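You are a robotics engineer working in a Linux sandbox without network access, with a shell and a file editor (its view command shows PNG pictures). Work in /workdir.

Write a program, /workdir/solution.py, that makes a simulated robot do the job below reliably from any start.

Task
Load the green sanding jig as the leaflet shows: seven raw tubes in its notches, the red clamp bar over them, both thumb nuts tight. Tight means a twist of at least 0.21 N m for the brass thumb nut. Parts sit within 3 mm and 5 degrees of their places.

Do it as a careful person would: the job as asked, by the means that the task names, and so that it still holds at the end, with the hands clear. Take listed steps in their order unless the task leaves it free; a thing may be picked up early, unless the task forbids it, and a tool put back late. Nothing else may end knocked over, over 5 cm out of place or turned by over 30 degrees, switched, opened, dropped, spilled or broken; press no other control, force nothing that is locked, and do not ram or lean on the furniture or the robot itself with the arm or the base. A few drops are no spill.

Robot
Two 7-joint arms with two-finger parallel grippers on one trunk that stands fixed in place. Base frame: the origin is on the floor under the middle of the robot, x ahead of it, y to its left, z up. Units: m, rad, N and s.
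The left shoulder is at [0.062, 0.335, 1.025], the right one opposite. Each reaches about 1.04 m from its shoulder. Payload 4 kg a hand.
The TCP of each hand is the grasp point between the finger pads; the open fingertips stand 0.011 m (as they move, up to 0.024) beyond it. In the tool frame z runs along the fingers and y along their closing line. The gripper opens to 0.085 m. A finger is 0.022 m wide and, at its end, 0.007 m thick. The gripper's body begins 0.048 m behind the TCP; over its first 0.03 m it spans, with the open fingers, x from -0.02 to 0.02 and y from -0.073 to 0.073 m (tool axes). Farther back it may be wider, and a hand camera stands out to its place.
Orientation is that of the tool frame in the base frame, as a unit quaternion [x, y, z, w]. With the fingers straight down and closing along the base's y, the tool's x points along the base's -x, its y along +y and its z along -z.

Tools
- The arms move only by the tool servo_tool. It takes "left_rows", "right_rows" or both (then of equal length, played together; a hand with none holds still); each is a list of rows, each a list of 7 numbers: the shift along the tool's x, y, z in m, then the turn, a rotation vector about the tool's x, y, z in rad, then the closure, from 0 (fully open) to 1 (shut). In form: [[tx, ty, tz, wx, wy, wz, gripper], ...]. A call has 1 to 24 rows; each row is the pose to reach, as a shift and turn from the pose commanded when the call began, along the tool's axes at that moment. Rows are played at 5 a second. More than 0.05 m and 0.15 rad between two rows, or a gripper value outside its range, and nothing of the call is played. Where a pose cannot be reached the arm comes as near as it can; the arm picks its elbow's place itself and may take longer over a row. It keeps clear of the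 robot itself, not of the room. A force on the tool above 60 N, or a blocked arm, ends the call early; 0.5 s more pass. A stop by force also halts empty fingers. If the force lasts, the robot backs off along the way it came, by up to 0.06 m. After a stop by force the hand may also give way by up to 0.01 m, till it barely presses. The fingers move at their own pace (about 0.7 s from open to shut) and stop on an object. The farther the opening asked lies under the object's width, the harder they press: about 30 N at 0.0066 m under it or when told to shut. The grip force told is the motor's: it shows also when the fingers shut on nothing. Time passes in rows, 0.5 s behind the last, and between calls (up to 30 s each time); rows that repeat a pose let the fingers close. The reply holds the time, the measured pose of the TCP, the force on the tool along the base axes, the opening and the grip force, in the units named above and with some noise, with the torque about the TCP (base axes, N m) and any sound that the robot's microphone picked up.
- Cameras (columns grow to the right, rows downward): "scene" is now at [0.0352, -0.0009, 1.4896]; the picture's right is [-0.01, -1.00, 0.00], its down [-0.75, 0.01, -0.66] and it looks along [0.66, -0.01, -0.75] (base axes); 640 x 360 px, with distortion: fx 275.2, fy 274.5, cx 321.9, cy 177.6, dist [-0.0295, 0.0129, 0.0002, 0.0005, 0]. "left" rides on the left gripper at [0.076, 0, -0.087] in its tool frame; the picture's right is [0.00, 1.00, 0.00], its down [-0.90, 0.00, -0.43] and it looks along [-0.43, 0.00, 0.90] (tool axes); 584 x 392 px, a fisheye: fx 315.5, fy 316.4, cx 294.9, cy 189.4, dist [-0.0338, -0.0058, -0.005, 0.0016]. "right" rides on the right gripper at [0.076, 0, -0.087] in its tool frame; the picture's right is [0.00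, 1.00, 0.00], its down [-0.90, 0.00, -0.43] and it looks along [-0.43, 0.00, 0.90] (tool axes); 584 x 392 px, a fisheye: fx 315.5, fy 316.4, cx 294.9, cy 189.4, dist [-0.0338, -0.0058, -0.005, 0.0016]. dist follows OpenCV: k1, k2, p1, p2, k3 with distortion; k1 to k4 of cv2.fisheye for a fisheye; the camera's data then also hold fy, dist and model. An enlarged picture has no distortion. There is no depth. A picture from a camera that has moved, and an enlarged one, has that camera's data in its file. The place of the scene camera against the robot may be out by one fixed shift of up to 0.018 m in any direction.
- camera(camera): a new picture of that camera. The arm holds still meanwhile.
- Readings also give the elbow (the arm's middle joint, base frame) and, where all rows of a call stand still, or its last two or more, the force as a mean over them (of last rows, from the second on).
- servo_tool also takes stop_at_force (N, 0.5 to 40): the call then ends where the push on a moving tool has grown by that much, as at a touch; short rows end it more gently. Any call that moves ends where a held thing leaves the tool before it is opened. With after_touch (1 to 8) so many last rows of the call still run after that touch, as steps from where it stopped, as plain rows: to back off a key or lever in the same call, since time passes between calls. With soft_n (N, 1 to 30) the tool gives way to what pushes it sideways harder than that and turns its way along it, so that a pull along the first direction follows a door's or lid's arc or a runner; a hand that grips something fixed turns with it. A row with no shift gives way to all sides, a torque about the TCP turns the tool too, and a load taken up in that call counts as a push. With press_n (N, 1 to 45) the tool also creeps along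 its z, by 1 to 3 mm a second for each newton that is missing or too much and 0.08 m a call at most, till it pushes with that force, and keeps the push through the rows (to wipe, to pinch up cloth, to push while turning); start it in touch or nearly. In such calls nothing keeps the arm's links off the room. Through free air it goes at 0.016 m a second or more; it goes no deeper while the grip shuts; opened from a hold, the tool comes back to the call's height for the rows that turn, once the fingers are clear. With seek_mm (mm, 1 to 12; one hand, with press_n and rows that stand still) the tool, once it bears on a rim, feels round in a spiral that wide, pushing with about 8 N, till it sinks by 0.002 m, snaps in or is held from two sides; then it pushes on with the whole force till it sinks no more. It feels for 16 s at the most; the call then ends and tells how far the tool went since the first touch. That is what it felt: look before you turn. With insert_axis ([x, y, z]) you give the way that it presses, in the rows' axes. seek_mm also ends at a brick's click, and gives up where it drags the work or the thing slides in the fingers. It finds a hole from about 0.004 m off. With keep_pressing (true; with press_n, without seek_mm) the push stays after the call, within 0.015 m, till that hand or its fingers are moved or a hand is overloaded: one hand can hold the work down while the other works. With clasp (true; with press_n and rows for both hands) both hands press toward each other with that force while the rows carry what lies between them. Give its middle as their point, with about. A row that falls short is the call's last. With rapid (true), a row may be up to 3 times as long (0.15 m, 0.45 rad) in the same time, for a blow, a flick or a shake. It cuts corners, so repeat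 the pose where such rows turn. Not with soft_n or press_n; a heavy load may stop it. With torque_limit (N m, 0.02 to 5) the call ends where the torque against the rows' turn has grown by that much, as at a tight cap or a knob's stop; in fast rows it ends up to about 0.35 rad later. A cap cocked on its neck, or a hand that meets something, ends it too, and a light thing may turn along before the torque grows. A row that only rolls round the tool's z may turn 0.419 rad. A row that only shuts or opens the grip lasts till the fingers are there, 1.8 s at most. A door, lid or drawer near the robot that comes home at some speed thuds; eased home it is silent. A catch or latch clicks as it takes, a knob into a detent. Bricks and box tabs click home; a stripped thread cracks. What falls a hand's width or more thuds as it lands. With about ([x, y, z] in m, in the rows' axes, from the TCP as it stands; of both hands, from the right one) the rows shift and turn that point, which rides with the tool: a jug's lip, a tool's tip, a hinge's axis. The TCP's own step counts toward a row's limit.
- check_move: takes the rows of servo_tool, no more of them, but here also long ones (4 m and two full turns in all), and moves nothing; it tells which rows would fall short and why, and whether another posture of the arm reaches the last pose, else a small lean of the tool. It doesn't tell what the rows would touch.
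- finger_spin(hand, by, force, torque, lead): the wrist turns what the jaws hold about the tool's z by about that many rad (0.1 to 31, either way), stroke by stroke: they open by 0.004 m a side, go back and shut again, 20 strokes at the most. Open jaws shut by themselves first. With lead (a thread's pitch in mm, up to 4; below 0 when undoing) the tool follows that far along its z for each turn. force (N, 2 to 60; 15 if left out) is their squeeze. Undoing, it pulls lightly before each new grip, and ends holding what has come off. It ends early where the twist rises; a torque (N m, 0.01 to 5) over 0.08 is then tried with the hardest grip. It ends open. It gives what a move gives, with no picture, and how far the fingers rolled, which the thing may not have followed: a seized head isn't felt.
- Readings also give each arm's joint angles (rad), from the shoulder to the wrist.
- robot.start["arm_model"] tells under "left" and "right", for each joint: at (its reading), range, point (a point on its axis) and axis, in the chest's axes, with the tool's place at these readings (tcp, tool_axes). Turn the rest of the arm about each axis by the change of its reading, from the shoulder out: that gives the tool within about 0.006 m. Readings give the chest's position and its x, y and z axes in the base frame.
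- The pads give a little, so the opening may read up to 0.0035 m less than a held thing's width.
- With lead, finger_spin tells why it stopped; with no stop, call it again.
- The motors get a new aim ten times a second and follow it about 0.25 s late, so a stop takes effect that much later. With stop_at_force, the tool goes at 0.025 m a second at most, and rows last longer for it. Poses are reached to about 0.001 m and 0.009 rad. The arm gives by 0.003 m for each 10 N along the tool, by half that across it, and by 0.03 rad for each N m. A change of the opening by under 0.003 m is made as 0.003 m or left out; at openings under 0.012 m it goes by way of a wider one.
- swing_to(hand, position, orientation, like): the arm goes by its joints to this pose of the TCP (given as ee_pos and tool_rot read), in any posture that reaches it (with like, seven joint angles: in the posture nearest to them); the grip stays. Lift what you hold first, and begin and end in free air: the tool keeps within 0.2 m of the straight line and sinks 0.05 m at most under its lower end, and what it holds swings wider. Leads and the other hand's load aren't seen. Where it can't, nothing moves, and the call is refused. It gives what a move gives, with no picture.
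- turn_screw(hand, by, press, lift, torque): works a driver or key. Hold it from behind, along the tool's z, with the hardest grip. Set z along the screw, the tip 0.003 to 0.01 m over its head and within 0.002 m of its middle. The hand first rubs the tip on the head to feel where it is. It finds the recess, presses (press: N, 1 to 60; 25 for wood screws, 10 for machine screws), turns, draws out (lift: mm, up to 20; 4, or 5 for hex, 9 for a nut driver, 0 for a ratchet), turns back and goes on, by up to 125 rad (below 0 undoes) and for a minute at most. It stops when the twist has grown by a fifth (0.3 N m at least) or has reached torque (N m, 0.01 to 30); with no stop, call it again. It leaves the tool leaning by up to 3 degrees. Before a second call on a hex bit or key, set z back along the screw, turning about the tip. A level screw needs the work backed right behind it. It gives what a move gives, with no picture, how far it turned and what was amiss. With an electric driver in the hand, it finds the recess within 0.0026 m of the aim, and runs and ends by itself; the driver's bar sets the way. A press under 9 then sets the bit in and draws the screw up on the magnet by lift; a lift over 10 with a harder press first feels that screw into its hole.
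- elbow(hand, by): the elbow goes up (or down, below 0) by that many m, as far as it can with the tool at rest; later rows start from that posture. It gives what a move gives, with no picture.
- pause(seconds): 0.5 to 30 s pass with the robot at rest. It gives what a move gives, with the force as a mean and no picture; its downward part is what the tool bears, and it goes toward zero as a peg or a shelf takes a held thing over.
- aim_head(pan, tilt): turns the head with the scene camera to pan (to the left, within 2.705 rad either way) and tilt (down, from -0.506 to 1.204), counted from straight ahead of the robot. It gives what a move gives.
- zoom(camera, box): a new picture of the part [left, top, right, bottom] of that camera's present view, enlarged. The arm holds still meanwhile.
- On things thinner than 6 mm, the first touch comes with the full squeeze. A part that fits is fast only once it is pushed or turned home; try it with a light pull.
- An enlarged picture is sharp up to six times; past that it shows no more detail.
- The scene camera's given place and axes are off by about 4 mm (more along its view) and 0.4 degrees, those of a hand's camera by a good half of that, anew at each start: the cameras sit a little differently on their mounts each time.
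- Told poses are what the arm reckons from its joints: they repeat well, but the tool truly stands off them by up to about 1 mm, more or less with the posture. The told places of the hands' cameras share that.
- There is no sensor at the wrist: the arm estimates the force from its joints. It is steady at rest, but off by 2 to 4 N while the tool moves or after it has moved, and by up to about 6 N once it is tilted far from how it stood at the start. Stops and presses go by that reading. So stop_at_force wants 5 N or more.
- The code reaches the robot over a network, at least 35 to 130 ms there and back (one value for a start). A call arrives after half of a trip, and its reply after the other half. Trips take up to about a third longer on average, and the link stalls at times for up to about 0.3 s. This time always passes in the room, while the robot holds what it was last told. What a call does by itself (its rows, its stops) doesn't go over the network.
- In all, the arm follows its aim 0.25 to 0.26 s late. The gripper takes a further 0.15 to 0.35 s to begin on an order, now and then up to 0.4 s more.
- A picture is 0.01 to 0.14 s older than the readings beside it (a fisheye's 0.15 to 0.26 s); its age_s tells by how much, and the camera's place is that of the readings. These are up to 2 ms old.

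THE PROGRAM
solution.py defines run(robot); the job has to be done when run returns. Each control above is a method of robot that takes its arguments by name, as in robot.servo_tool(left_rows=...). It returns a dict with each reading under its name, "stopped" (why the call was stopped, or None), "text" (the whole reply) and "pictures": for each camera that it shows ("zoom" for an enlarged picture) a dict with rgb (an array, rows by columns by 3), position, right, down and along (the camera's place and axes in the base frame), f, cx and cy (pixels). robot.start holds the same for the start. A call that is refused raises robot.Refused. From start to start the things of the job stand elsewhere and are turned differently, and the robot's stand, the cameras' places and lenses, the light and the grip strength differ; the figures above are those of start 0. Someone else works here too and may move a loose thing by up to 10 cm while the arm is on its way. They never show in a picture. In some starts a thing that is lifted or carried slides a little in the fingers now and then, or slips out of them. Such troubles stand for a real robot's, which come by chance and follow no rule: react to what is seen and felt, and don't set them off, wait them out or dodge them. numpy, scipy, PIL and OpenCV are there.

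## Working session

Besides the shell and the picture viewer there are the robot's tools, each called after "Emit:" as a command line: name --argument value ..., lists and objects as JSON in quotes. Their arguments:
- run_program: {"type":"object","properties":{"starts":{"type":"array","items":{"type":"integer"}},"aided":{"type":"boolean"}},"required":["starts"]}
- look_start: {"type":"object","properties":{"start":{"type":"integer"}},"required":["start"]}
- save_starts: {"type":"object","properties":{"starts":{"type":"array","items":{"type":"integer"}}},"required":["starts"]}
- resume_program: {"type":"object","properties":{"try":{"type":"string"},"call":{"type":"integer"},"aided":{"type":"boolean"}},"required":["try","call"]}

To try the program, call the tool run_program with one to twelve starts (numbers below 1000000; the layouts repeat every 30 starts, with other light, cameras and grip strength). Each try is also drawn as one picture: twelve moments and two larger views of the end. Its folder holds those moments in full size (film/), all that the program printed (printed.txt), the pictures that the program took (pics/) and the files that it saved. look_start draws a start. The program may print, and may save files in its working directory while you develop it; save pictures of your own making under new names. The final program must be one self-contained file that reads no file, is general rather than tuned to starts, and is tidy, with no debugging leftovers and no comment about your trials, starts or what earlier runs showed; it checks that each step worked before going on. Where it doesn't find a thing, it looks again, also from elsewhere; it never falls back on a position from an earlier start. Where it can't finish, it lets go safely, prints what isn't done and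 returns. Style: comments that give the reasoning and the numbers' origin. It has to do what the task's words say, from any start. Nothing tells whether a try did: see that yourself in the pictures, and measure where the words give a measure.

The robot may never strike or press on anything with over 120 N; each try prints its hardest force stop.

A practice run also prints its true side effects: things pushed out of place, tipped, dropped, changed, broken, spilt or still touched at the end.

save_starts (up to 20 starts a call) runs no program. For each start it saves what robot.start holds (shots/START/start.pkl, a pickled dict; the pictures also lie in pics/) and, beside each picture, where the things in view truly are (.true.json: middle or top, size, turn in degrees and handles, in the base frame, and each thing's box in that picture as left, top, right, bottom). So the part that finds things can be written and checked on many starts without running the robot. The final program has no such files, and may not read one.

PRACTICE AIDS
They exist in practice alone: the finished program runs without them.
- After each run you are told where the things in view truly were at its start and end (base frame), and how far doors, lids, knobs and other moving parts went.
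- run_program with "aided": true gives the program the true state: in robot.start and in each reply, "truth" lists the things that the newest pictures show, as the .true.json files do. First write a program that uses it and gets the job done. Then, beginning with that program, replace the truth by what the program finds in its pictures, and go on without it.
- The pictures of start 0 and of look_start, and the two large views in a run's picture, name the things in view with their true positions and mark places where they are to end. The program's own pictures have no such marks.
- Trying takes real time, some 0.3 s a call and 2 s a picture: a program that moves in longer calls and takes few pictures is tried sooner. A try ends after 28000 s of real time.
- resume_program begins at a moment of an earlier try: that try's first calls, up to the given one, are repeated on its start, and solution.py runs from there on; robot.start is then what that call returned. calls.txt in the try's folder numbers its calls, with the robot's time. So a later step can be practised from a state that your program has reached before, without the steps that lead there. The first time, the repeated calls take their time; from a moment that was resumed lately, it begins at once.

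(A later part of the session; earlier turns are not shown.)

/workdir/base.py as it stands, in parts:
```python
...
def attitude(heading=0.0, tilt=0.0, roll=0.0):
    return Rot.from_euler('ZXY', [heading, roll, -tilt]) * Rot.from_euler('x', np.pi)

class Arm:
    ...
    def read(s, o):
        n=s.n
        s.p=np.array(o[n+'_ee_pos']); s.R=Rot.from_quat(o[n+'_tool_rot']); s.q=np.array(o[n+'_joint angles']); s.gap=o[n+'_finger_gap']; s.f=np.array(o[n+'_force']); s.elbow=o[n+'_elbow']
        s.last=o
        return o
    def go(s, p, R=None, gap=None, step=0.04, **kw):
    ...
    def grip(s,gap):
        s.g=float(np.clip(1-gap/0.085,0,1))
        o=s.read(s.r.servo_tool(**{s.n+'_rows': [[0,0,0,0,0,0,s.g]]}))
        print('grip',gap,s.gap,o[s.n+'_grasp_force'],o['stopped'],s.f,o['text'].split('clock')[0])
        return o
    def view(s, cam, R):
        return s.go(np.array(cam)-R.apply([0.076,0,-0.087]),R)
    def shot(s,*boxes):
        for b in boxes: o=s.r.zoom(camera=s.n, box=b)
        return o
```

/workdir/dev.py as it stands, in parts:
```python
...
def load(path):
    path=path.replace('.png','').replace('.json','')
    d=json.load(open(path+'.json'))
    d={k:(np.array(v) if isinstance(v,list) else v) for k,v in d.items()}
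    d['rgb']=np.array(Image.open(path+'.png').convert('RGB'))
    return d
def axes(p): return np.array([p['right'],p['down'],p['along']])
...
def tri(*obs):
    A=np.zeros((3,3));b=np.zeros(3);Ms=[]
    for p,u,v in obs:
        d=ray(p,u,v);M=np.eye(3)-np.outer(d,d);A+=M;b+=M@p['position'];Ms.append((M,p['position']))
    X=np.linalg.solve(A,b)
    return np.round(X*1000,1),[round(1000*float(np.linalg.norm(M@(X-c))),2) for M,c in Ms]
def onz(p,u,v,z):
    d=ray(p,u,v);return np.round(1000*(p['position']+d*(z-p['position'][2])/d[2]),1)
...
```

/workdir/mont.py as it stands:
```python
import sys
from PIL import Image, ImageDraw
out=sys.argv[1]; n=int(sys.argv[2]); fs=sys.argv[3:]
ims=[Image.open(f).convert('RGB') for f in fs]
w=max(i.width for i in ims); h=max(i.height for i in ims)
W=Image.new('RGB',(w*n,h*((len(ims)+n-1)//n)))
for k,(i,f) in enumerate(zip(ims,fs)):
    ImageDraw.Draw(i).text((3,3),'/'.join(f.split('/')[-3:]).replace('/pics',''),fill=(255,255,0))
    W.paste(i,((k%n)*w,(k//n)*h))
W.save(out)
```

```bash
cd /workdir; cat base.py > solution.py; cat >> solution.py <<'EOF'
def tr(robot,o,name='raw tube'):
    o=robot.camera(camera='scene')
    return [(t['centre'],t['yaw'],t['tilt'],t['foot_top_z']) for t in o['truth'] if t['name']==name]
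def run(robot):
    L, R = Arm(robot,'left'), Arm(robot,'right')
    L.go([0.40,0.25,1.05],attitude(-1.57)); L.go([0.42,0.25,1.05],attitude(0,0.3))
    R.go([0.45,-0.25,1.05],attitude(1.57)); R.go([0.45,-0.30,1.05],attitude(0,0.3))
    A=attitude(0,0.4)
    P=np.array([0.618,-0.148,0.82])
    R.go(P,A,gap=0.024)
    def show(tag,o):
        R.read(o); print(tag,np.round((R.p-P)*1000,1),np.round((R.R*A.inv()).as_rotvec(),4),R.f)
    for i in range(2): show('zero',robot.servo_tool(right_rows=[[0,0,0,0,0,0,R.g]]))
    for i in range(5):
        d=R.R.inv().apply(P-R.p);w=(R.R.inv()*A).as_rotvec()
        show('fix',robot.servo_tool(right_rows=[list(d)+list(w)+[R.g]]*2))
    for i in range(5):
        d=R.R.inv().apply(P-R.p)/2;w=(R.R.inv()*A).as_rotvec()/2
        show('half',robot.servo_tool(right_rows=[list(d)+list(w)+[R.g]]*2))
    for i in range(10):
        show('step y .2',robot.servo_tool(right_rows=[[0,0.0002,0,0,0,0,R.g]]*2))
    for i in range(10):
        show('step y -.2',robot.servo_tool(right_rows=[[0,-0.0002,0,0,0,0,R.g]]*2))
    for i in range(6):
        show('step rz .002',robot.servo_tool(right_rows=[[0,0,0,0,0,0.002,R.g]]*2))
    print(R.q,R.elbow)
    o=R.read(robot.swing_to(hand='right',position=list(P),orientation=list(A.as_quat()),like=[0.5,0.7,0.0,1.6,0.4,0.6,-0.9]))
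    print(o['text'].split('left_ee')[0],R.q,R.elbow); show('swing',o)
    for k in range(3):
        x,y=0.618,-0.148-0.031*k
        R.go([x,y,0.82],A,gap=0.024)
        g=np.array([x,y,0.762])-A.apply([0,0,0.014])
        R.go(g,A,step=0.01,stop_at_force=8)
        R.grip(0.0)
        R.go(g+[0,0,0.06],A)
        print(tr(robot,None)[-3:])
        if k==0:
            robot.camera(camera='right'); robot.zoom(camera='scene',box=[250,130,430,240])
        t=np.array([0.685,0.028+0.0285*(3-k),0.765])-A.apply([0,0,0.014])
        R.go(t+[0,0,0.05],A)
        print(tr(robot,None)[-3:])
        R.go(t+[0,0,0.015],A)
        R.go(t-[0,0,0.006],A,step=0.002,stop_at_force=6)
        print(R.p+A.apply([0,0,0.014]))
        print(tr(robot,None)[-3:])
        R.grip(0.022)
        R.go(t+[0,0,0.06],A)
        print(tr(robot,None)[-3:])
    R.view([0.70,0.08,1.04],attitude(0,.44)); R.grip(0.085); R.shot([145,20,445,320])
    R.view([0.56,0.11,0.93],attitude(0,.44)); R.shot([215,60,375,220])
    R.view([0.74,0.09,0.95],attitude(0,.7)); R.shot([215,60,375,220])
EOF
```

```text
(no output)
```

Emit:
run_program --starts '[2]' --aided true

```text
start 2: the program ran to its end; ended at 110 s after 92 calls; force stops 0; side effects: none; picture: runs/007_start2/film.png
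truly, at the start (base frame, m): raw tube middle [0.618, -0.334, 0.762], turned 0.0 degrees; raw tube middle [0.618, -0.303, 0.762], turned 0.0 degrees; raw tube middle [0.618, -0.272, 0.762], turned 0.0 degrees; raw tube middle [0.618, -0.241, 0.762], turned 0.0 degrees; raw tube middle [0.618, -0.21, 0.762], turned 0.0 degrees; raw tube middle [0.618, -0.179, 0.762], turned 0.0 degrees; raw tube middle [0.618, -0.148, 0.762], turned 0.0 degrees; red clamp bar middle [0.674, 0.223, 0.746], turned -7.0 degrees; brass thumb nut middle [0.804, 0.304, 0.748], turned 6.0 degrees; brass thumb nut middle [0.712, 0.298, 0.748], turned 115.0 degrees; long wooden cradle middle [0.618, -0.241, 0.751], turned 0.0 degrees; leaflet middle [0.919, 0.028, 0.885], turned -90.0 degrees
truly, at the end (base frame, m): raw tube middle [0.618, -0.334, 0.762], turned 0.0 degrees; raw tube middle [0.618, -0.303, 0.762], turned 0.0 degrees; raw tube middle [0.618, -0.272, 0.762], turned 0.0 degrees; raw tube middle [0.618, -0.242, 0.762], turned 0.0 degrees; raw tube middle [0.685, 0.056, 0.768], turned 0.0 degrees; raw tube middle [0.685, 0.084, 0.768], turned 0.0 degrees; raw tube middle [0.685, 0.112, 0.768], turned 0.0 degrees; red clamp bar middle [0.674, 0.223, 0.746], turned -7.0 degrees; brass thumb nut middle [0.804, 0.304, 0.748], turned 6.0 degrees; brass thumb nut middle [0.712, 0.298, 0.748], turned 115.0 degrees; leaflet middle [0.919, 0.028, 0.885], turned -90.0 degrees; long wooden cradle middle [0.618, -0.241, 0.751], turned 0.0 degrees
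.0024 -0.0007 -0.0016] [ 0.309  0.757  0.065  1.854  0.384  0.159 -0.642] [0.3369, -0.247, 1.3301] 0.0251 [-3.1 -2.1  1.6] 
grip 0.0 0.0124 34.8 None [-3.4 -2.3  2.3] 
right [ 0.6125 -0.21    0.8349] None err [-0.1  0.   0.5] [-0.0039  0.0032 -0.0008] [ 0.248  0.637 -0.033  1.815  0.4    0.332 -0.627] [0.3039, -0.274, 1.363] 0.0124 [-1.2 -0.3  1.3] 
[([0.618, -0.21, 0.823], 0.0, 2, [0.816, 0.83]), ([0.686, 0.085, 0.768], 0.0, 0, [0.762, 0.774]), ([0.685, 0.112, 0.768], 0.0, 45, [0.759, 0.777])]
right [0.6795 0.0565 0.8279] None err [-0.8  0.6 -0.3] [ 0.0024 -0.0007 -0.0016] [ 0.67   0.986  0.03   1.063  0.305  0.792 -0.843] [0.3379, -0.1162, 1.2571] 0.0124 [-3.3 -2.6  1.6] 
[([0.684, 0.057, 0.816], 0.0, 2, [0.809, 0.822]), ([0.686, 0.085, 0.768], 0.0, 0, [0.762, 0.774]), ([0.685, 0.112, 0.768], 0.0, 45, [0.759, 0.777])]
right [0.6795 0.0565 0.7929] None err [ 0.2  0.3 -0.5] [-0.0055 -0.0007  0.007 ] [ 0.675  1.035  0.042  1.077  0.312  0.735 -0.853] [0.3461, -0.1081, 1.2391] 0.0124 [-2.5 -0.3  1.4] 
right [0.6795 0.0565 0.7719] stopped in row 10 (right hand): the force on the tool changed by as much as was asked; the commanded pose now lies on the row's line, as far along as the tool got err [ 1.  -0.3  8.4] [-0.0055 -0.0007 -0.0032] [ 0.681  1.054  0.051  1.077  0.312  0.716 -0.869] [0.3479, -0.104, 1.232] 0.0124 [-3.5 -2.4  0.9] 
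[0.68595186 0.0562     0.76740515]
[([0.686, 0.057, 0.768], 0.0, 2, [0.762, 0.775]), ([0.686, 0.085, 0.768], 0.0, 0, [0.762, 0.774]), ([0.685, 0.112, 0.768], 0.0, 45, [0.759, 0.777])]
grip 0.022 0.0216 0.1 None [-3.3 -4.1  2. ] 
right [0.6795 0.0565 0.8379] None err [0.2 2.3 1.1] [ 0.0008 -0.0007 -0.0039] [ 0.674  0.977  0.033  1.04   0.295  0.824 -0.833] [0.336, -0.1159, 1.26] 0.0219 [-3.2 -1.7  0.5] 
[([0.685, 0.056, 0.768], 0.0, 0, [0.762, 0.774]), ([0.685, 0.084, 0.768], 0.0, 45, [0.759, 0.777]), ([0.685, 0.112, 0.768], 0.0, 45, [0.759, 0.777])]
right [0.6683 0.08   0.9289] None err [-0.4  0.1 -0.5] [ 0.0054 -0.0015  0.0033] [ 0.724  0.878  0.042  0.965  0.295  0.972 -0.827] [0.3062, -0.1191, 1.293] 0.0219 [-3.5 -1.1  1. ] 
grip 0.085 0.0848 0.1 None [-3.4 -1.   1.2] 
right [0.5283 0.11   0.8189] None err [-0.9 -0.8 -0.2] [-0.0033  0.0024  0.0054] [ 1.012  0.846  0.173  1.44   0.374  0.621 -1.189] [0.232, -0.0651, 1.3031] 0.0848 [-3.7 -2.1  1.2] 
right [0.7379 0.09   0.8345] None err [ 0.5 -0.7  0.5] [ 0.0021  0.0021 -0.0056] [ 0.826  1.061  0.251  1.052  0.466  0.564 -1.101] [0.314, -0.0628, 1.229] 0.0848 [-4.5 -1.5  0.3]
```

```bash
cd /workdir; d=$(ls -d runs/* | tail -1); cut -c1-250 $d/printed.txt | sed 's/the force on the tool changed.*as far along as the tool got//' | tail -n +5; python3 mont.py tmp/m.png 3 $d/pics/0*_zoom.png $(ls $d/pics/*right.png | tail -1)
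```

```text
right [ 0.618 -0.148  0.82 ] None err [-0.6 -0.4 -0.8] [-0.0039  0.0013 -0.0008] [ 0.243  0.721 -0.23   1.735  0.782  0.436 -1.065] [0.3299, -0.2691, 1.342] 0.0243 [-2.  -0.5  1. ] 
zero [-0.6 -0.6 -0.5] [-0.0039 -0.0007 -0.0008] [-2.  -0.5  1. ]
zero [-0.6 -0.6 -0.6] [-0.0039  0.0013 -0.0008] [-1.9 -0.5  1. ]
fix [0.5 0.2 0.6] [-0.0039  0.0013 -0.0008] [-3.6 -2.   1.2]
fix [-0.9 -0.8 -0.7] [ 0.0043  0.0013 -0.0012] [-1.5 -0.7  2.4]
fix [0.5 0.5 0.3] [-0.0036  0.0013  0.0074] [-3.1 -2.3  1.2]
fix [ 0.3 -0.4  0.1] [ 0.0043 -0.0089 -0.0012] [-3.3 -2.1  1.7]
fix [-0.3  0.8 -0.1] [-0.0039 -0.0007 -0.0008] [-2.7 -0.5  1.9]
half [-0.4  0.7 -0.1] [-0.0039 -0.0007 -0.0008] [-2.8 -0.4  1.9]
half [-0.1 -0.3  0.4] [ 0.0024  0.0056 -0.0016] [-3.4  0.4  0.4]
half [-0.1 -0.2  0.4] [0.0039 0.0056 0.0008] [-3.3  0.4  0.5]
half [ 0.5  0.  -0.4] [ 0.0043 -0.0026 -0.0012] [-2.8 -1.4  0.9]
half [ 0.5 -0.1 -0.4] [ 0.0024 -0.0026 -0.0016] [-2.8 -1.4  0.9]
step y .2 [ 0.5 -0.1 -0.4] [ 0.0024 -0.0026 -0.0016] [-2.8 -1.5  0.9]
step y .2 [ 0.5 -0.1 -0.4] [ 0.0024 -0.0026 -0.0016] [-2.8 -1.5  0.9]
step y .2 [ 0.5 -0.1 -0.4] [ 0.0024 -0.0026 -0.0016] [-2.8 -1.4  0.9]
step y .2 [ 0.5 -0.1 -0.4] [ 0.0024 -0.0026 -0.0016] [-2.8 -1.4  0.9]
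step y .2 [ 0.5 -1.3 -0.3] [ 0.0024 -0.0026 -0.0016] [-2.5 -1.9  1.4]
step y .2 [ 0.5 -1.3 -0.3] [ 0.0024 -0.0026 -0.0016] [-2.5 -1.9  1.4]
step y .2 [ 0.5 -1.3 -0.3] [ 0.0024 -0.0026 -0.0016] [-2.6 -2.   1.6]
step y .2 [ 0.5 -1.3 -0.3] [ 0.0024 -0.0026 -0.0016] [-2.5 -2.   1.4]
step y .2 [ 0.2 -2.6 -0.5] [ 0.0024 -0.0026 -0.0016] [-2.4 -1.7  1.1]
step y .2 [ 0.3 -2.5 -0.4] [ 0.0024 -0.0026 -0.0016] [-2.3 -1.6  1.2]
step y -.2 [ 0.3 -2.5 -0.4] [ 0.0024 -0.0026 -0.0016] [-2.4 -1.7  1.2]
step y -.2 [ 0.3 -2.5 -0.4] [ 0.0024 -0.0026 -0.0016] [-2.4 -1.6  1.1]
step y -.2 [ 0.4 -1.4 -0.5] [ 0.0024 -0.0026 -0.0016] [-2.2 -1.9  1.4]
step y -.2 [ 0.4 -1.5 -0.6] [ 0.0024 -0.0026 -0.0016] [-2.2 -1.8  1.4]
step y -.2 [ 0.4 -1.5 -0.5] [ 0.0024 -0.0026 -0.0016] [-2.3 -1.9  1.3]
step y -.2 [ 0.4 -1.5 -0.5] [ 0.0024 -0.0026 -0.0016] [-2.3 -1.9  1.3]
step y -.2 [ 0.4 -1.5 -0.5] [ 0.0024 -0.0026 -0.0016] [-2.2 -2.   1.3]
step y -.2 [ 0.4 -0.3 -0.6] [ 0.0024 -0.0026 -0.0016] [-2.5 -1.   0.1]
step y -.2 [ 0.3 -0.3 -0.6] [ 0.0024 -0.0026 -0.0016] [-2.6 -1.1  0.1]
step y -.2 [ 0.4 -0.3 -0.6] [ 0.0024 -0.0026 -0.0016] [-2.6 -1.1  0.1]
step rz .002 [ 0.4 -0.3 -0.6] [ 0.0024 -0.0026 -0.0016] [-2.5 -1.1  0.2]
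step rz .002 [ 0.4 -0.3 -0.6] [ 0.0024 -0.0026 -0.0016] [-2.5 -1.1  0.1]
step rz .002 [ 0.3 -0.3 -0.6] [ 0.0024 -0.0026 -0.0016] [-2.5 -1.   0.1]
step rz .002 [ 0.4 -0.3 -0.6] [ 0.002  -0.0026 -0.0098] [-3.7 -1.5  2.5]
step rz .002 [ 0.4 -0.3 -0.6] [ 0.002  -0.0026 -0.0098] [-3.7 -1.5  2.5]
step rz .002 [ 0.4 -0.3 -0.6] [ 0.002  -0.0026 -0.0098] [-3.8 -1.5  2.4]
[ 0.237  0.723 -0.239  1.735  0.805  0.435 -1.094] [0.3308, -0.27, 1.3408]
clock: 53.5
 [ 0.389  0.703 -0.007  1.74   0.464  0.363 -0.801] [0.3142, -0.232, 1.3458]
swing [ 0.1 -0.1 -0.3] [-0.0059 -0.0007 -0.0012] [-3.7 -0.8  1.3]
right [ 0.618 -0.148  0.82 ] None err [0.2 0.2 0.5] [ 0.0039 -0.0007  0.0008] [ 0.379  0.7   -0.016  1.744  0.461  0.358 -0.798] [0.3139, -0.2349, 1.3459] 0.0243 [-2.5 -1.1  0.3] 
right [ 0.6125 -0.148   0.7749] None err [-0.8  0.1 -0.3] [ 0.0039 -0.0007  0.0008] [ 0.438  0.78   0.065  1.785  0.476  0.229 -0.848] [0.331, -0.209, 1.3229] 0.0243 [-2.8 -1.3  1.5] 
grip 0.0 0.0124 34.7 None [-2.6 -0.5  2.4] 
right [ 0.6125 -0.148   0.8349] None err [0.3 0.4 0.5] [-0.0059  0.0013 -0.0012] [ 0.387  0.668 -0.017  1.742  0.443  0.398 -0.78 ] [0.304, -0.236, 1.3551] 0.0124 [-2.7 -3.1 -1.1] 
[([0.618, -0.21, 0.762], 0.0, 0, [0.756, 0.768]), ([0.618, -0.18, 0.762], 0.0, 0, [0.756, 0.768]), ([0.619, -0.147, 0.823], 0.0, 1, [0.816, 0.83])]
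right [0.6795 0.1135 0.8279] None err [-0.9 -0.1  0.7] [ 0.0031 -0.0046  0.0047] [ 0.721  1.079 -0.009  0.853  0.337  0.923 -0.885] [0.342, -0.0889, 1.224] 0.0124 [-5.1 -1.3  0. ] 
[([0.618, -0.21, 0.762], 0.0, 0, [0.756, 0.768]), ([0.618, -0.18, 0.762], 0.0, 0, [0.756, 0.768]), ([0.685, 0.114, 0.816], 0.0, 0, [0.809, 0.823])]
right [0.6795 0.1135 0.7929] None err [-0.   0.  -0.3] [ 0.0047  0.0032 -0.0031] [ 0.723  1.129  0.     0.857  0.335  0.878 -0.906] [0.349, -0.082, 1.2051] 0.0124 [-1.9 -0.3  0.6] 
right [0.6795 0.1135 0.7719] stopped in row 7 (right hand):  err [-0.1 -0.8 10.8] [ 0.0028  0.0032 -0.0035] [ 0.723  1.1
[0.68485186 0.1127     0.76980515]
[([0.618, -0.21, 0.762], 0.0, 0, [0.756, 0.768]), ([0.618, -0.18, 0.762], 0.0, 0, [0.756, 0.768]), ([0.686, 0.113, 0.77], 0.0, 0, [0.763, 0.777])]
grip 0.022 0.0219 0.0 None [-1.8 -2.   1.6] 
right [0.6795 0.1135 0.8379] None err [ 0.3 -1.1 -0.3] [ 0.0027 -0.0046  0.0067] [ 0.721  1.068 -0.003  0.845  0.326  0.941 -0.873] [0.3401, -0.0911, 1.227] 0.0219 [-2.7 -0.6  0.8] 
[([0.618, -0.21, 0.762], 0.0, 0, [0.756, 0.768]), ([0.618, -0.18, 0.762], 0.0, 0, [0.756, 0.768]), ([0.686, 0.112, 0.768], 0.0, 0, [0.762, 0.774])]
right [ 0.618 -0.179  0.82 ] None err [-1.4  0.9  0.4] [ 0.0043  0.0013 -0.0012] [ 0.333  0.682  0.005  1.784  0.394  0.318 -0.686] [0.313, -0.248, 1.351] 0.0251 [-3.2 -1.6  2.7] 
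right [ 0.6125 -0.179   0.7749] None err [-0.1 -0.1 -0.3] [-0.0055 -0.0007 -0.0032] [ 0.391  0.768  0.084  1.819  0.407  0.195 -0.728] [0.333, -0.2231, 1.3271] 0.0248 [-2.7  1.6  2.3] 
grip 0.0 0.0124 34.6 None [-4.2 -1.2  1.1] 
right [ 0.6125 -0.179   0.8349] None err [ 0.1 -0.7  0.9] [ 0.0039 -0.0046  0.0008] [ 0.312  0.648 -0.024  1.794  0.426  0.342 -0.707] [0.3029, -0.2569, 1.3611] 0.0124 [-2.  -2.   0.6] 
[([0.618, -0.211, 0.762], 0.0, 2, [0.756, 0.769]), ([0.619, -0.179, 0.824], 0.0, 1, [0.816, 0.831]), ([0.686, 0.112, 0.768], 0.0, 0, [0.762, 0.774])]
right [0.6795 0.085  0.8279] None err [-0.   0.4 -1.6] [-0.0004 -0.0007  0.002 ] [ 0.695  1.035  0.009  0.955  0.323  0.86  -0.866] [0.3411, -0.102, 1.24] 0.0124 [-3.2 -1.8  0.7] 
[([0.618, -0.211, 0.762], 0.0, 2, [0.756, 0.769]), ([0.685, 0.086, 0.814], 0.0, 0, [0.808, 0.821]), ([0.686, 0.112, 0.768], 0.0, 0, [0.762, 0.774])]
right [0.6795 0.085  0.7929] None err [ 1.2 -0.7  0.7] [-0.0024  0.0032  0.0016] [ 0.696  1.08   0.019  0.967  0.325  0.812 -0.881] [0.348, -0.096, 1.223] 0.0124 [-3.9 -1.   1.2] 
right [0.6795 0.085  0.7719] stopped in row 10 (right hand):  err [ 0.6 -0.8  8.7] [-0.002   0.0013 -0.0004] [ 0.702  1.
[0.68555186 0.0842     0.76770515]
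[([0.618, -0.211, 0.762], 0.0, 2, [0.756, 0.769]), ([0.686, 0.084, 0.768], 0.0, 0, [0.762, 0.775]), ([0.686, 0.112, 0.768], 0.0, 0, [0.762, 0.774])]
grip 0.022 0.0216 0.0 None [-3.4 -3.5  2.7] 
right [0.6795 0.085  0.8379] None err [-0.3  2.5 -0.2] [ 0.0043 -0.0046 -0.0012] [ 0.702  1.023  0.017  0.946  0.312  0.88  -0.864] [0.3379, -0.1021, 1.2441] 0.0219 [-4.  -1.4 -0.6] 
[([0.618, -0.211, 0.762], 0.0, 2, [0.756, 0.769]), ([0.686, 0.085, 0.768], 0.0, 0, [0.762, 0.774]), ([0.685, 0.112, 0.768], 0.0, 45, [0.759, 0.777])]
right [ 0.618 -0.21   0.82 ] None err [-1.8  0.   0.6] [ 0.0024 -0.0007 -0.0016] [ 0.262  0.668 -0.005  1.819  0.377  0.286 -0.609] [0.313, -0.2678, 1.355] 0.0251 [-2.4 -1.1  0.9] 
right [ 0.6125 -0.21    0.7749] None err [ 0.4  0.  -0.5] [ 0.0024 -0.0007 -0.0016] [ 0.309  0.757  0.065  1.854  0.384  0.159 -0.642] [0.3369, -0.247, 1.3301] 0.0251 [-3.1 -2.1  1.6] 
grip 0.0 0.0124 34.8 None [-3.4 -2.3  2.3] 
right [ 0.6125 -0.21    0.8349] None err [-0.1  0.   0.5] [-0.0039  0.0032 -0.0008] [ 0.248  0.637 -0.033  1.815  0.4    0.332 -0.627] [0.3039, -0.274, 1.363] 0.0124 [-1.2 -0.3  1.3] 
[([0.618, -0.21, 0.823], 0.0, 2, [0.816, 0.83]), ([0.686, 0.085, 0.768], 0.0, 0, [0.762, 0.774]), ([0.685, 0.112, 0.768], 0.0, 45, [0.759, 0.777])]
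right [0.6795 0.0565 0.8279] None err [-0.8  0.6 -0.3] [ 0.0024 -0.0007 -0.0016] [ 0.67   0.986  0.03   1.063  0.305  0.792 -0.843] [0.3379, -0.1162, 1.2571] 0.0124 [-3.3 -2.6  1.6] 
[([0.684, 0.057, 0.816], 0.0, 2, [0.809, 0.822]), ([0.686, 0.085, 0.768], 0.0, 0, [0.762, 0.774]), ([0.685, 0.112, 0.768], 0.0, 45, [0.759, 0.777])]
right [0.6795 0.0565 0.7929] None err [ 0.2  0.3 -0.5] [-0.0055 -0.0007  0.007 ] [ 0.675  1.035  0.042  1.077  0.312  0.735 -0.853] [0.3461, -0.1081, 1.2391] 0.0124 [-2.5 -0.3  1.4] 
right [0.6795 0.0565 0.7719] stopped in row 10 (right hand):  err [ 1.  -0.3  8.4] [-0.0055 -0.0007 -0.0032] [ 0.681  1.
[0.68595186 0.0562     0.76740515]
[([0.686, 0.057, 0.768], 0.0, 2, [0.762, 0.775]), ([0.686, 0.085, 0.768], 0.0, 0, [0.762, 0.774]), ([0.685, 0.112, 0.768], 0.0, 45, [0.759, 0.777])]
grip 0.022 0.0216 0.1 None [-3.3 -4.1  2. ] 
right [0.6795 0.0565 0.8379] None err [0.2 2.3 1.1] [ 0.0008 -0.0007 -0.0039] [ 0.674  0.977  0.033  1.04   0.295  0.824 -0.833] [0.336, -0.1159, 1.26] 0.0219 [-3.2 -1.7  0.5] 
[([0.685, 0.056, 0.768], 0.0, 0, [0.762, 0.774]), ([0.685, 0.084, 0.768], 0.0, 45, [0.759, 0.777]), ([0.685, 0.112, 0.768], 0.0, 45, [0.759, 0.777])]
right [0.6683 0.08   0.9289] None err [-0.4  0.1 -0.5] [ 0.0054 -0.0015  0.0033] [ 0.724  0.878  0.042  0.965  0.295  0.972 -0.827] [0.3062, -0.1191, 1.293] 0.0219 [-3.5 -1.1  1. ] 
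grip 0.085 0.0848 0.1 None [-3.4 -1.   1.2] 
right [0.5283 0.11   0.8189] None err [-0.9 -0.8 -0.2] [-0.0033  0.0024  0.0054] [ 1.012  0.846  0.173  1.44   0.374  0.621 -1.189] [0.232, -0.0651, 1.3031] 0.0848 [-3.7 -2.1  1.2] 
right [0.7379 0.09   0.8345] None err [ 0.5 -0.7  0.5] [ 0.0021  0.0021 -0.0056] [ 0.826  1.061  0.251  1.052  0.466  0.564 -1.101] [0.314, -0.0628, 1.229] 0.0848 [-4.5 -1.5  0.3] 
```

View /workdir/tmp/m.png

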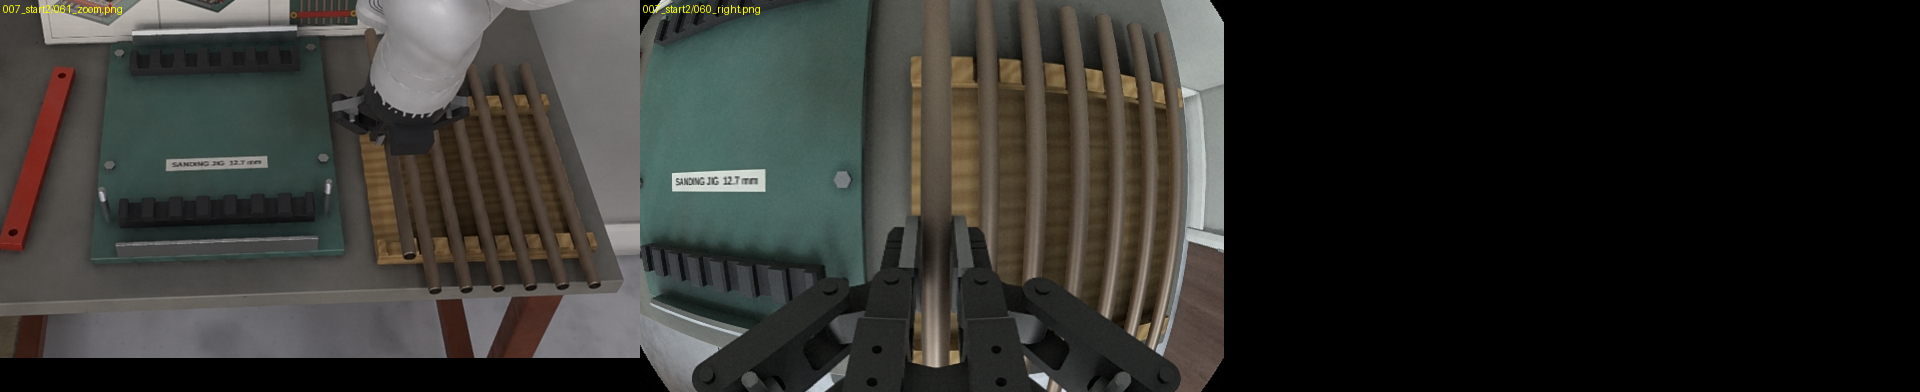

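```bash
cd /workdir; ls runs/007_start2/pics/*.png; tail -12 runs/007_start2/calls.txt; python3 mont.py tmp/m.png 3 $(ls runs/007_start2/pics/1*zoom.png)
```

```text
runs/007_start2/pics/000_left.png
runs/007_start2/pics/000_right.png
runs/007_start2/pics/000_scene.png
runs/007_start2/pics/059_scene.png
runs/007_start2/pics/060_right.png
runs/007_start2/pics/061_zoom.png
runs/007_start2/pics/063_scene.png
runs/007_start2/pics/066_scene.png
runs/007_start2/pics/069_scene.png
runs/007_start2/pics/075_scene.png
runs/007_start2/pics/077_scene.png
runs/007_start2/pics/080_scene.png
runs/007_start2/pics/083_scene.png
runs/007_start2/pics/089_scene.png
runs/007_start2/pics/091_scene.png
runs/007_start2/pics/094_scene.png
runs/007_start2/pics/097_scene.png
runs/007_start2/pics/100_zoom.png
runs/007_start2/pics/102_zoom.png
runs/007_start2/pics/105_zoom.png
81 99.9 s servo_tool
82 100.0 s camera
83 101.1 s servo_tool
84 102.5 s servo_tool
85 102.5 s camera
86 104.1 s servo_tool
87 105.4 s servo_tool
88 105.5 s zoom
89 107.5 s servo_tool
90 107.5 s zoom
91 109.7 s servo_tool
92 109.7 s zoom
```

View /workdir/tmp/m.png

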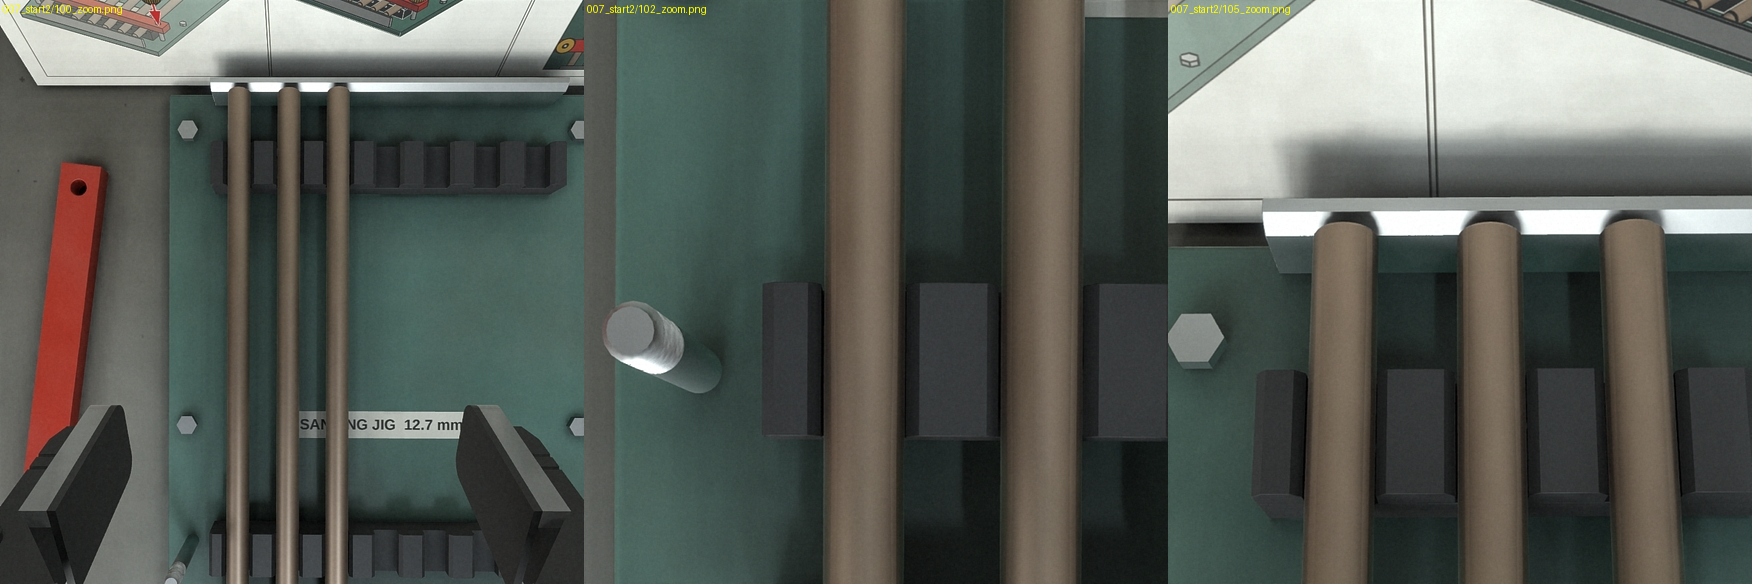

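```bash
cd /workdir; cat > t2.py <<'EOF'
from dev import *
import pickle
from scipy.spatial.transform import Rotation as Rot
np.set_printoptions(suppress=True,linewidth=150)
M=pickle.load(open('tmp/M.pkl','rb'))
def corr(p,m):
    A=axes(p); q=dict(p); q['position']=p['position']+m[:3]@A
    q['right'],q['down'],q['along']=Rot.from_rotvec(m[3:]).as_matrix().T@A
    return q
def L(r,i,h=0): return corr(load(f'runs/{r}_start2/pics/{i:03d}_zoom'),M[h])
P={i:L('005',i) for i in (9,12,15,19,22,30,35)}; P.update({i:L('006',i) for i in (35,42,11,23)} if 0 else {}); Q=L('004',15)
S={i:L('006',i) for i in (35,42,11,23)}; S.update({i:L('006',i,1) for i in (73,74,76,78)}); T={i:L('007',i) for i in (100,102,105)}
def m(D,i,u,v): return (D[i],u%584,v%584)
print('bolt NR',tri(m(P,9,459.3,439),m(P,12,969,7),(Q,101,327),m(S,42,1331,428),m(S,23,1502,1719)))
print('stud R',tri(m(P,12,976.5,312),(Q,16,211),m(S,42,1709,403.5),m(S,23,1333,1718)))
print('stud L',tri(m(P,15,1264,309),m(T,102,630,331),m(S,23,1362,1253)))
print('holes',onz(S[23],1363%584,1202%584,.7535),onz(S[23],1710%584,1233%584,.7535), onz(S[74],1086.5%584,687%584,.7535), onz(S[76],1266%584,886%584,.7535))
print('hole dia',onz(S[76],1210%584,886%584,.7535),onz(S[76],1327%584,886%584,.7535),onz(S[76],1266%584,828%584,.7535),onz(S[76],1266%584,944%584,.7535),'end',onz(S[76],1250%584,1057%584,.7535), 'side',onz(S[76],1418%584,900%584,.7535))
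print('nut',onz(S[73],55,841%584,.7575),onz(S[73],150,841%584,.7575),onz(S[73],258,841%584,.7575),onz(S[73],268,850%584,.75))
print('stud dia',onz(T[102],606%584,331,.796),onz(T[102],654%584,331,.796), onz(T[102],602%584,331,.795))
print('far stop top outer R',tri(m(P,9,442.5,118.5),m(P,19,407,830)))
print('far stop top inner R',tri(m(P,9,443,123),m(P,19,407,844)))
print('far stop bevel low R',tri(m(P,9,441,132),m(P,19,403,866)))
print('far stop foot R',tri(m(P,9,434,148),m(P,19,396,892)))
print('plate FR',tri(m(P,9,474.5,139),m(P,19,523,863)))
print('plate NR',tri(m(P,12,1023,582),m(P,30,1210,912),m(P,35,278,1418),(Q,16,30)))
print('near stop top outer R',tri(m(P,30,1346,1009),m(P,35,413,1522),(Q,70,33)))
print('comb near R top corners',tri(m(P,12,884,403),m(S,23,1331,1684)),tri(m(P,12,884,277),m(S,23,1383,1684)))
print('comb far L',tri(m(T,105,1259,371),m(T,100,212,141)),tri(m(T,105,1255,492),m(T,100,212,184)))
for n,u,v,z in [('rail L far',93,203,.763),('rail L near',93,232,.763),('rail R far',498,205,.763),('board L',103,300,.747),('board R',486,300,.747),('rail2',150,561,.763),('tooth',137,210,.763),('tooth',164,210,.763),('tube end',122,110,.7695)]: print(n,onz(S[35],u,v,z))
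EOF
python3 t2.py
```

```text
bolt NR (array([645.9, -87.9, 755.5]), [0.51, 0.64, 0.18, 0.64, 0.36])
stud R (array([575.9, -84.6, 803.9]), [0.66, 0.21, 0.44, 0.04])
stud L (array([576.3, 140.8, 804.6]), [0.32, 0.1, 0.36])
holes [562.6 237.  753.5] [787.  210.  753.5] [787.5 208.7 753.5] [563.3 235.5 753.5]
hole dia [563.4 240.  753.5] [563.3 230.5 753.5] [568.  235.4 753.5] [558.6 235.5 753.5] end [549.5 236.9 753.5] side [562.1 223.1 753.5]
nut [713.1 301.4 757.5] [713.1 292.7 757.5] [713.1 282.8 757.5] [713.3 282.  750. ]
stud dia [577.3 146.1 796. ] [577.4 139.6 796. ] [577.5 146.9 795. ]
far stop top outer R (array([842.7, -71.9, 772.7]), [0.09, 0.09])
far stop top inner R (array([839.7, -71.9, 773.3]), [0.22, 0.22])
far stop bevel low R (array([836.4, -71.6, 769.8]), [0.37, 0.37])
far stop foot R (array([836.1, -72. , 753.5]), [0.48, 0.48])
plate FR (array([843.7, -99.9, 750.3]), [0.13, 0.13])
plate NR (array([528.2, -99.2, 750.9]), [0.65, 0.13, 0.27, 0.47])
near stop top outer R (array([529.6, -71.9, 771.6]), [0.44, 0.81, 0.88])
comb near R top corners (array([564.5, -71. , 766. ]), [0.07, 0.07]) (array([589. , -71. , 764.7]), [0.07, 0.07])
comb far L (array([798.8, 122.9, 793.9]), [0.34, 0.34]) (array([782.2, 125.9, 776.9]), [0.03, 0.03])
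rail L far [ 723. -132.  763.]
rail L near [ 707.4 -132.   763. ]
rail R far [ 722.1 -350.2  763. ]
board L [ 673.8 -131.2  747. ]
board R [ 674.1 -350.2  747. ]
rail2 [ 529.8 -163.   763. ]
tooth [ 719.3 -155.8  763. ]
tooth [ 719.3 -170.4  763. ]
tube end [ 769.4 -149.9  769.5]
```

```bash
cd /workdir
cat base.py | sed "s/^        print(s.n, np.round(p,4).*$/        if o['stopped']: print('   stop',s.n,np.round(p,4),s.p,s.f,o['stopped'][:70])/" > solution.py; cat >> solution.py <<'EOF'
def near(o,name,p):
    T=[t for t in o['truth'] if t['name']==name]
    if not T: return None
    return min(T,key=lambda t:np.linalg.norm(np.array(t['centre'])-p))
def rel(tag,A,name,d):
    c=A.p+A.R.apply([0,0,d]); t=near(A.last,name,c)
    if t: print(tag,np.round((t['centre']-c)*1000,1),t['yaw'],t['tilt'],t['foot_top_z'],A.gap,A.f)
def run(robot):
    L, R = Arm(robot,'left'), Arm(robot,'right')
    L.go([0.40,0.25,1.05],attitude(-1.57)); L.go([0.42,0.25,1.05],attitude(0,0.3))
    R.go([0.45,-0.25,1.05],attitude(1.57)); R.go([0.45,-0.33,1.05],attitude(0,0.3))
    robot.aim_head(pan=0,tilt=0.85)
    o=robot.camera(camera='scene'); truth=o['truth']
    T=sorted([t for t in truth if t['name']=='raw tube'],key=lambda t:-t['centre'][1])
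    for k,t in enumerate(T):
        A=attitude(np.radians(t['yaw']),0.35); B=attitude(0,0.35)
        g=np.array(t['centre'])-A.apply([0,0,0.014])
        R.go(g+[0,0,0.05],A,gap=0.024)
        R.go(g,A,step=0.01,stop_at_force=8)
        R.grip(0.0); rel(f'tube {k} grip',R,'raw tube',.014)
        R.go(g+[0,0,0.06],A); rel('   lift',R,'raw tube',.014)
        t=np.array([0.685,0.028+0.028*(3-k),0.768])-B.apply([0,0,0.014])
        R.go(t+[0,0,0.05],B); rel('   over',R,'raw tube',.014)
        R.go(t+[0,0,0.015],B); rel('   low ',R,'raw tube',.014)
        R.go(t-[0,0,0.006],B,step=0.002,stop_at_force=6); rel('   down',R,'raw tube',.014)
        R.grip(0.022)
        R.go(t+[0,0,0.06],B)
    R.go([0.45,-0.33,1.05],attitude(0,0.3))
    o=robot.camera(camera='scene'); truth=o['truth']
    b=near(o,'red clamp bar',[0,0,0]); yaw=(b['yaw']+90)%180-90
    A=attitude(np.radians(yaw),0.35); B=attitude(-np.pi/2,0.35)
    g=np.array(b['centre'])-A.apply([0,0,0.015])
    L.go(g+[0,0,0.12],A,gap=0.04); L.go(g+[0,0,0.03],A); L.go(g,A,step=0.01,stop_at_force=8); L.grip(0); rel('bar grip',L,'red clamp bar',.015)
    L.go(g+[0,0,0.08],A); rel('   lift',L,'red clamp bar',.015)
    t=np.array([0.576,0.028,0.7803])-B.apply([0,0,0.015])
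    L.go(t+[0,0,0.05],B); rel('   over',L,'red clamp bar',.015)
    L.go(t+[0,0,0.033],B); rel('   low',L,'red clamp bar',.015)
    robot.camera(camera='left'); robot.zoom(camera='scene',box=[260,150,370,215])
    L.go(t-[0,0,0.005],B,step=0.002,stop_at_force=8); rel('   down',L,'red clamp bar',.015)
    print(L.p-t)
    L.grip(0.04); L.go(t+[0,0,0.08],B); rel('   after',L,'red clamp bar',.015)
    for n,y in zip(sorted([t for t in truth if t['name']=='brass thumb nut'],key=lambda t:t['centre'][0])[:1],(0.141,)):
        A=attitude(-0.5,0)
        g=np.array(n['centre'])-A.apply([0,0,0.019])
        L.go(g+[0,0,0.08],A,gap=0.045); L.go(g,A,step=0.01,stop_at_force=8); L.grip(0); rel('nut grip',L,'brass thumb nut',.019)
        L.go(g+[0,0,0.075],A); rel('   lift',L,'brass thumb nut',.019)
        t=np.array([0.576,y,0.811])-A.apply([0,0,0.019])
        L.go(t+[0,0,0.005],A); rel('   over',L,'brass thumb nut',.019)
        robot.zoom(camera='left',box=[235,140,355,260])
        o=L.read(robot.servo_tool(left_rows=[[0,0,0,0,0,0,1]]*5,press_n=6,seek_mm=4)); print(o['text'].split('left_ee')[0],o['stopped'],L.p); rel('   seek',L,'brass thumb nut',.019)
        for i in range(4):
            o=L.read(robot.finger_spin(hand='left',by=31,lead=1.25,torque=0.3)); print(o['text'].split('left_ee')[0],o['stopped'],L.p,L.q[6],[k for k in o if not k.startswith(('left_','right_'))]); rel('   spin',L,'brass thumb nut',.019)
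        L.g=0.4
        L.go(L.p+[0,0,0.08])
        robot.zoom(camera='scene',box=[260,150,370,215])
EOF
```

```text
(no output)
```

Emit:
run_program --starts '[2]' --aided true

```text
start 2: the program ran to its end; ended at 404 s after 96 calls; force stops 0; side effects: none; picture: runs/008_start2/film.png
truly, at the start (base frame, m): raw tube middle [0.618, -0.334, 0.762], turned 0.0 degrees; raw tube middle [0.618, -0.303, 0.762], turned 0.0 degrees; raw tube middle [0.618, -0.272, 0.762], turned 0.0 degrees; raw tube middle [0.618, -0.241, 0.762], turned 0.0 degrees; raw tube middle [0.618, -0.21, 0.762], turned 0.0 degrees; raw tube middle [0.618, -0.179, 0.762], turned 0.0 degrees; raw tube middle [0.618, -0.148, 0.762], turned 0.0 degrees; red clamp bar middle [0.674, 0.223, 0.746], turned -7.0 degrees; brass thumb nut middle [0.804, 0.304, 0.748], turned 6.0 degrees; brass thumb nut middle [0.712, 0.298, 0.748], turned 115.0 degrees; long wooden cradle middle [0.618, -0.241, 0.751], turned 0.0 degrees; leaflet middle [0.919, 0.028, 0.885], turned -90.0 degrees
truly, at the end (base frame, m): raw tube middle [0.685, -0.056, 0.768], turned 0.0 degrees; raw tube middle [0.684, -0.028, 0.768], turned 0.0 degrees; raw tube middle [0.684, 0.0, 0.768], turned 0.0 degrees; raw tube middle [0.685, 0.028, 0.768], turned 0.0 degrees; raw tube middle [0.684, 0.056, 0.768], turned 0.0 degrees; raw tube middle [0.685, 0.084, 0.768], turned 0.0 degrees; raw tube middle [0.684, 0.112, 0.768], turned 0.0 degrees; red clamp bar middle [0.576, 0.028, 0.787], turned -90.0 degrees; brass thumb nut middle [0.804, 0.304, 0.748], turned 6.0 degrees; brass thumb nut middle [0.575, 0.141, 0.793], turned 73.0 degrees; leaflet middle [0.919, 0.028, 0.885], turned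 -90.0 degrees; long wooden cradle middle [0.618, -0.241, 0.751], turned 0.0 degrees
p right [ 0.6802 -0.056   0.7752] [ 0.6807 -0.0558  0.7816] [-3.7 -1.1  1.7] stopped in row 11 (right hand): the force on the tool changed by as mu
   down [-0.5  0.8 -0.4] 0.0 1 [0.762, 0.775] 0.0124 [-3.7 -1.1  1.7]
grip 0.022 0.0216 0.0 None [-2.6 -3.9  1.4] 
grip 0 0.024 34.7 None [-5.   1.1  7.7] 
bar grip [-1.6 -0.4 -7. ] -7.0 0 [0.74, 0.752] 0.024 [-5.   1.1  7.7]
   lift [-1.6  0.  -7.3] -7.0 0 [0.806, 0.819] 0.024 [-2.6  0.8 -2.4]
   over [-0.2  1.  -6.9] -90.0 0 [0.818, 0.831] 0.024 [-2.9  2.2 -3.1]
   low [-0.3  0.8 -6.6] -90.0 0 [0.801, 0.813] 0.024 [-2.3  2.1 -3. ]
   stop left [0.576  0.0331 0.7894] [0.5761 0.0316 0.8015] [-0.1  1.8 -0.7] stopped in row 18 (left hand): the force on the tool changed by as muc
   down [-0.1  0.6 -6.4] -90.0 0 [0.774, 0.787] 0.024 [-0.1  1.8 -0.7]
[ 1.00000000e-04 -1.54346711e-03  7.10940931e-03]
grip 0.04 0.0405 0.1 None [-0.3  1.4 -0.7] 
   after [  0.1   0.8 -79.5] -90.0 0 [0.774, 0.787] 0.0405 [-0.2  1.   0.5]
grip 0 0.0284 35.0 None [-0.9  0.8 -0.6] 
nut grip [0.  0.1 0.1] 115.0 0 [0.74, 0.756] 0.0284 [-0.9  0.8 -0.6]
   lift [-0.6 -0.5 -0.1] 115.0 0 [0.815, 0.831] 0.0284 [-1.2  2.7 -1.4]
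   over [ 0.1 -0.3  0.5] 114.0 0 [0.809, 0.825] 0.0284 [-0.8  0.8 -2. ]
clock: 181.3
 stopped in row 5 (left hand): it sank and bears again, or is held from two sides; the commanded pose is now the measured one [0.5754 0.1413 0.8197]
   seek [-0.3 -0.2  1.3] 112.0 0 [0.794, 0.81] 0.0284 [-1.1 -0.3 -0.4]
clock: 245.2
 None [0.5752 0.141  0.8166] 2.89 ['stopped', 'text', 'clock', 'chest position', 'chest axes', 'head pan, tilt', 'fingers rolled', 'strokes', 'truth', 'pictures']
   spin [-0.3 -0.2  1.4] -81.0 0 [0.791, 0.807] 0.0421 [-3.2 -0.3 -1.5]
clock: 304.4
 None [0.575  0.1413 0.814 ] 2.904 ['stopped', 'text', 'clock', 'chest position', 'chest axes', 'head pan, tilt', 'fingers rolled', 'strokes', 'truth', 'pictures']
   spin [-0.2 -0.2  1. ] -83.0 0 [0.788, 0.804] 0.0421 [-0.7  1.3 -0.6]
clock: 381.1
 None [0.5758 0.1409 0.8121] 2.927 ['stopped', 'text', 'clock', 'chest position', 'chest axes', 'head pan, tilt', 'fingers rolled', 'strokes', 'truth', 'pictures']
   spin [-0.9  0.2 -0.1] 96.0 0 [0.785, 0.801] 0.0421 [-2.1  1.1 -2. ]
clock: 403.0
 the twist at the wrist rose to the torque asked for [0.5757 0.1407 0.8119] 0.78 ['stopped', 'text', 'clock', 'chest position', 'chest axes', 'head pan, tilt', 'fingers rolled', 'strokes', 'truth', 'pictures']
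   spin [-0.9  0.4  0.1] 73.0 0 [0.785, 0.801] 0.0424 [-3.   0.  -1.8]
```

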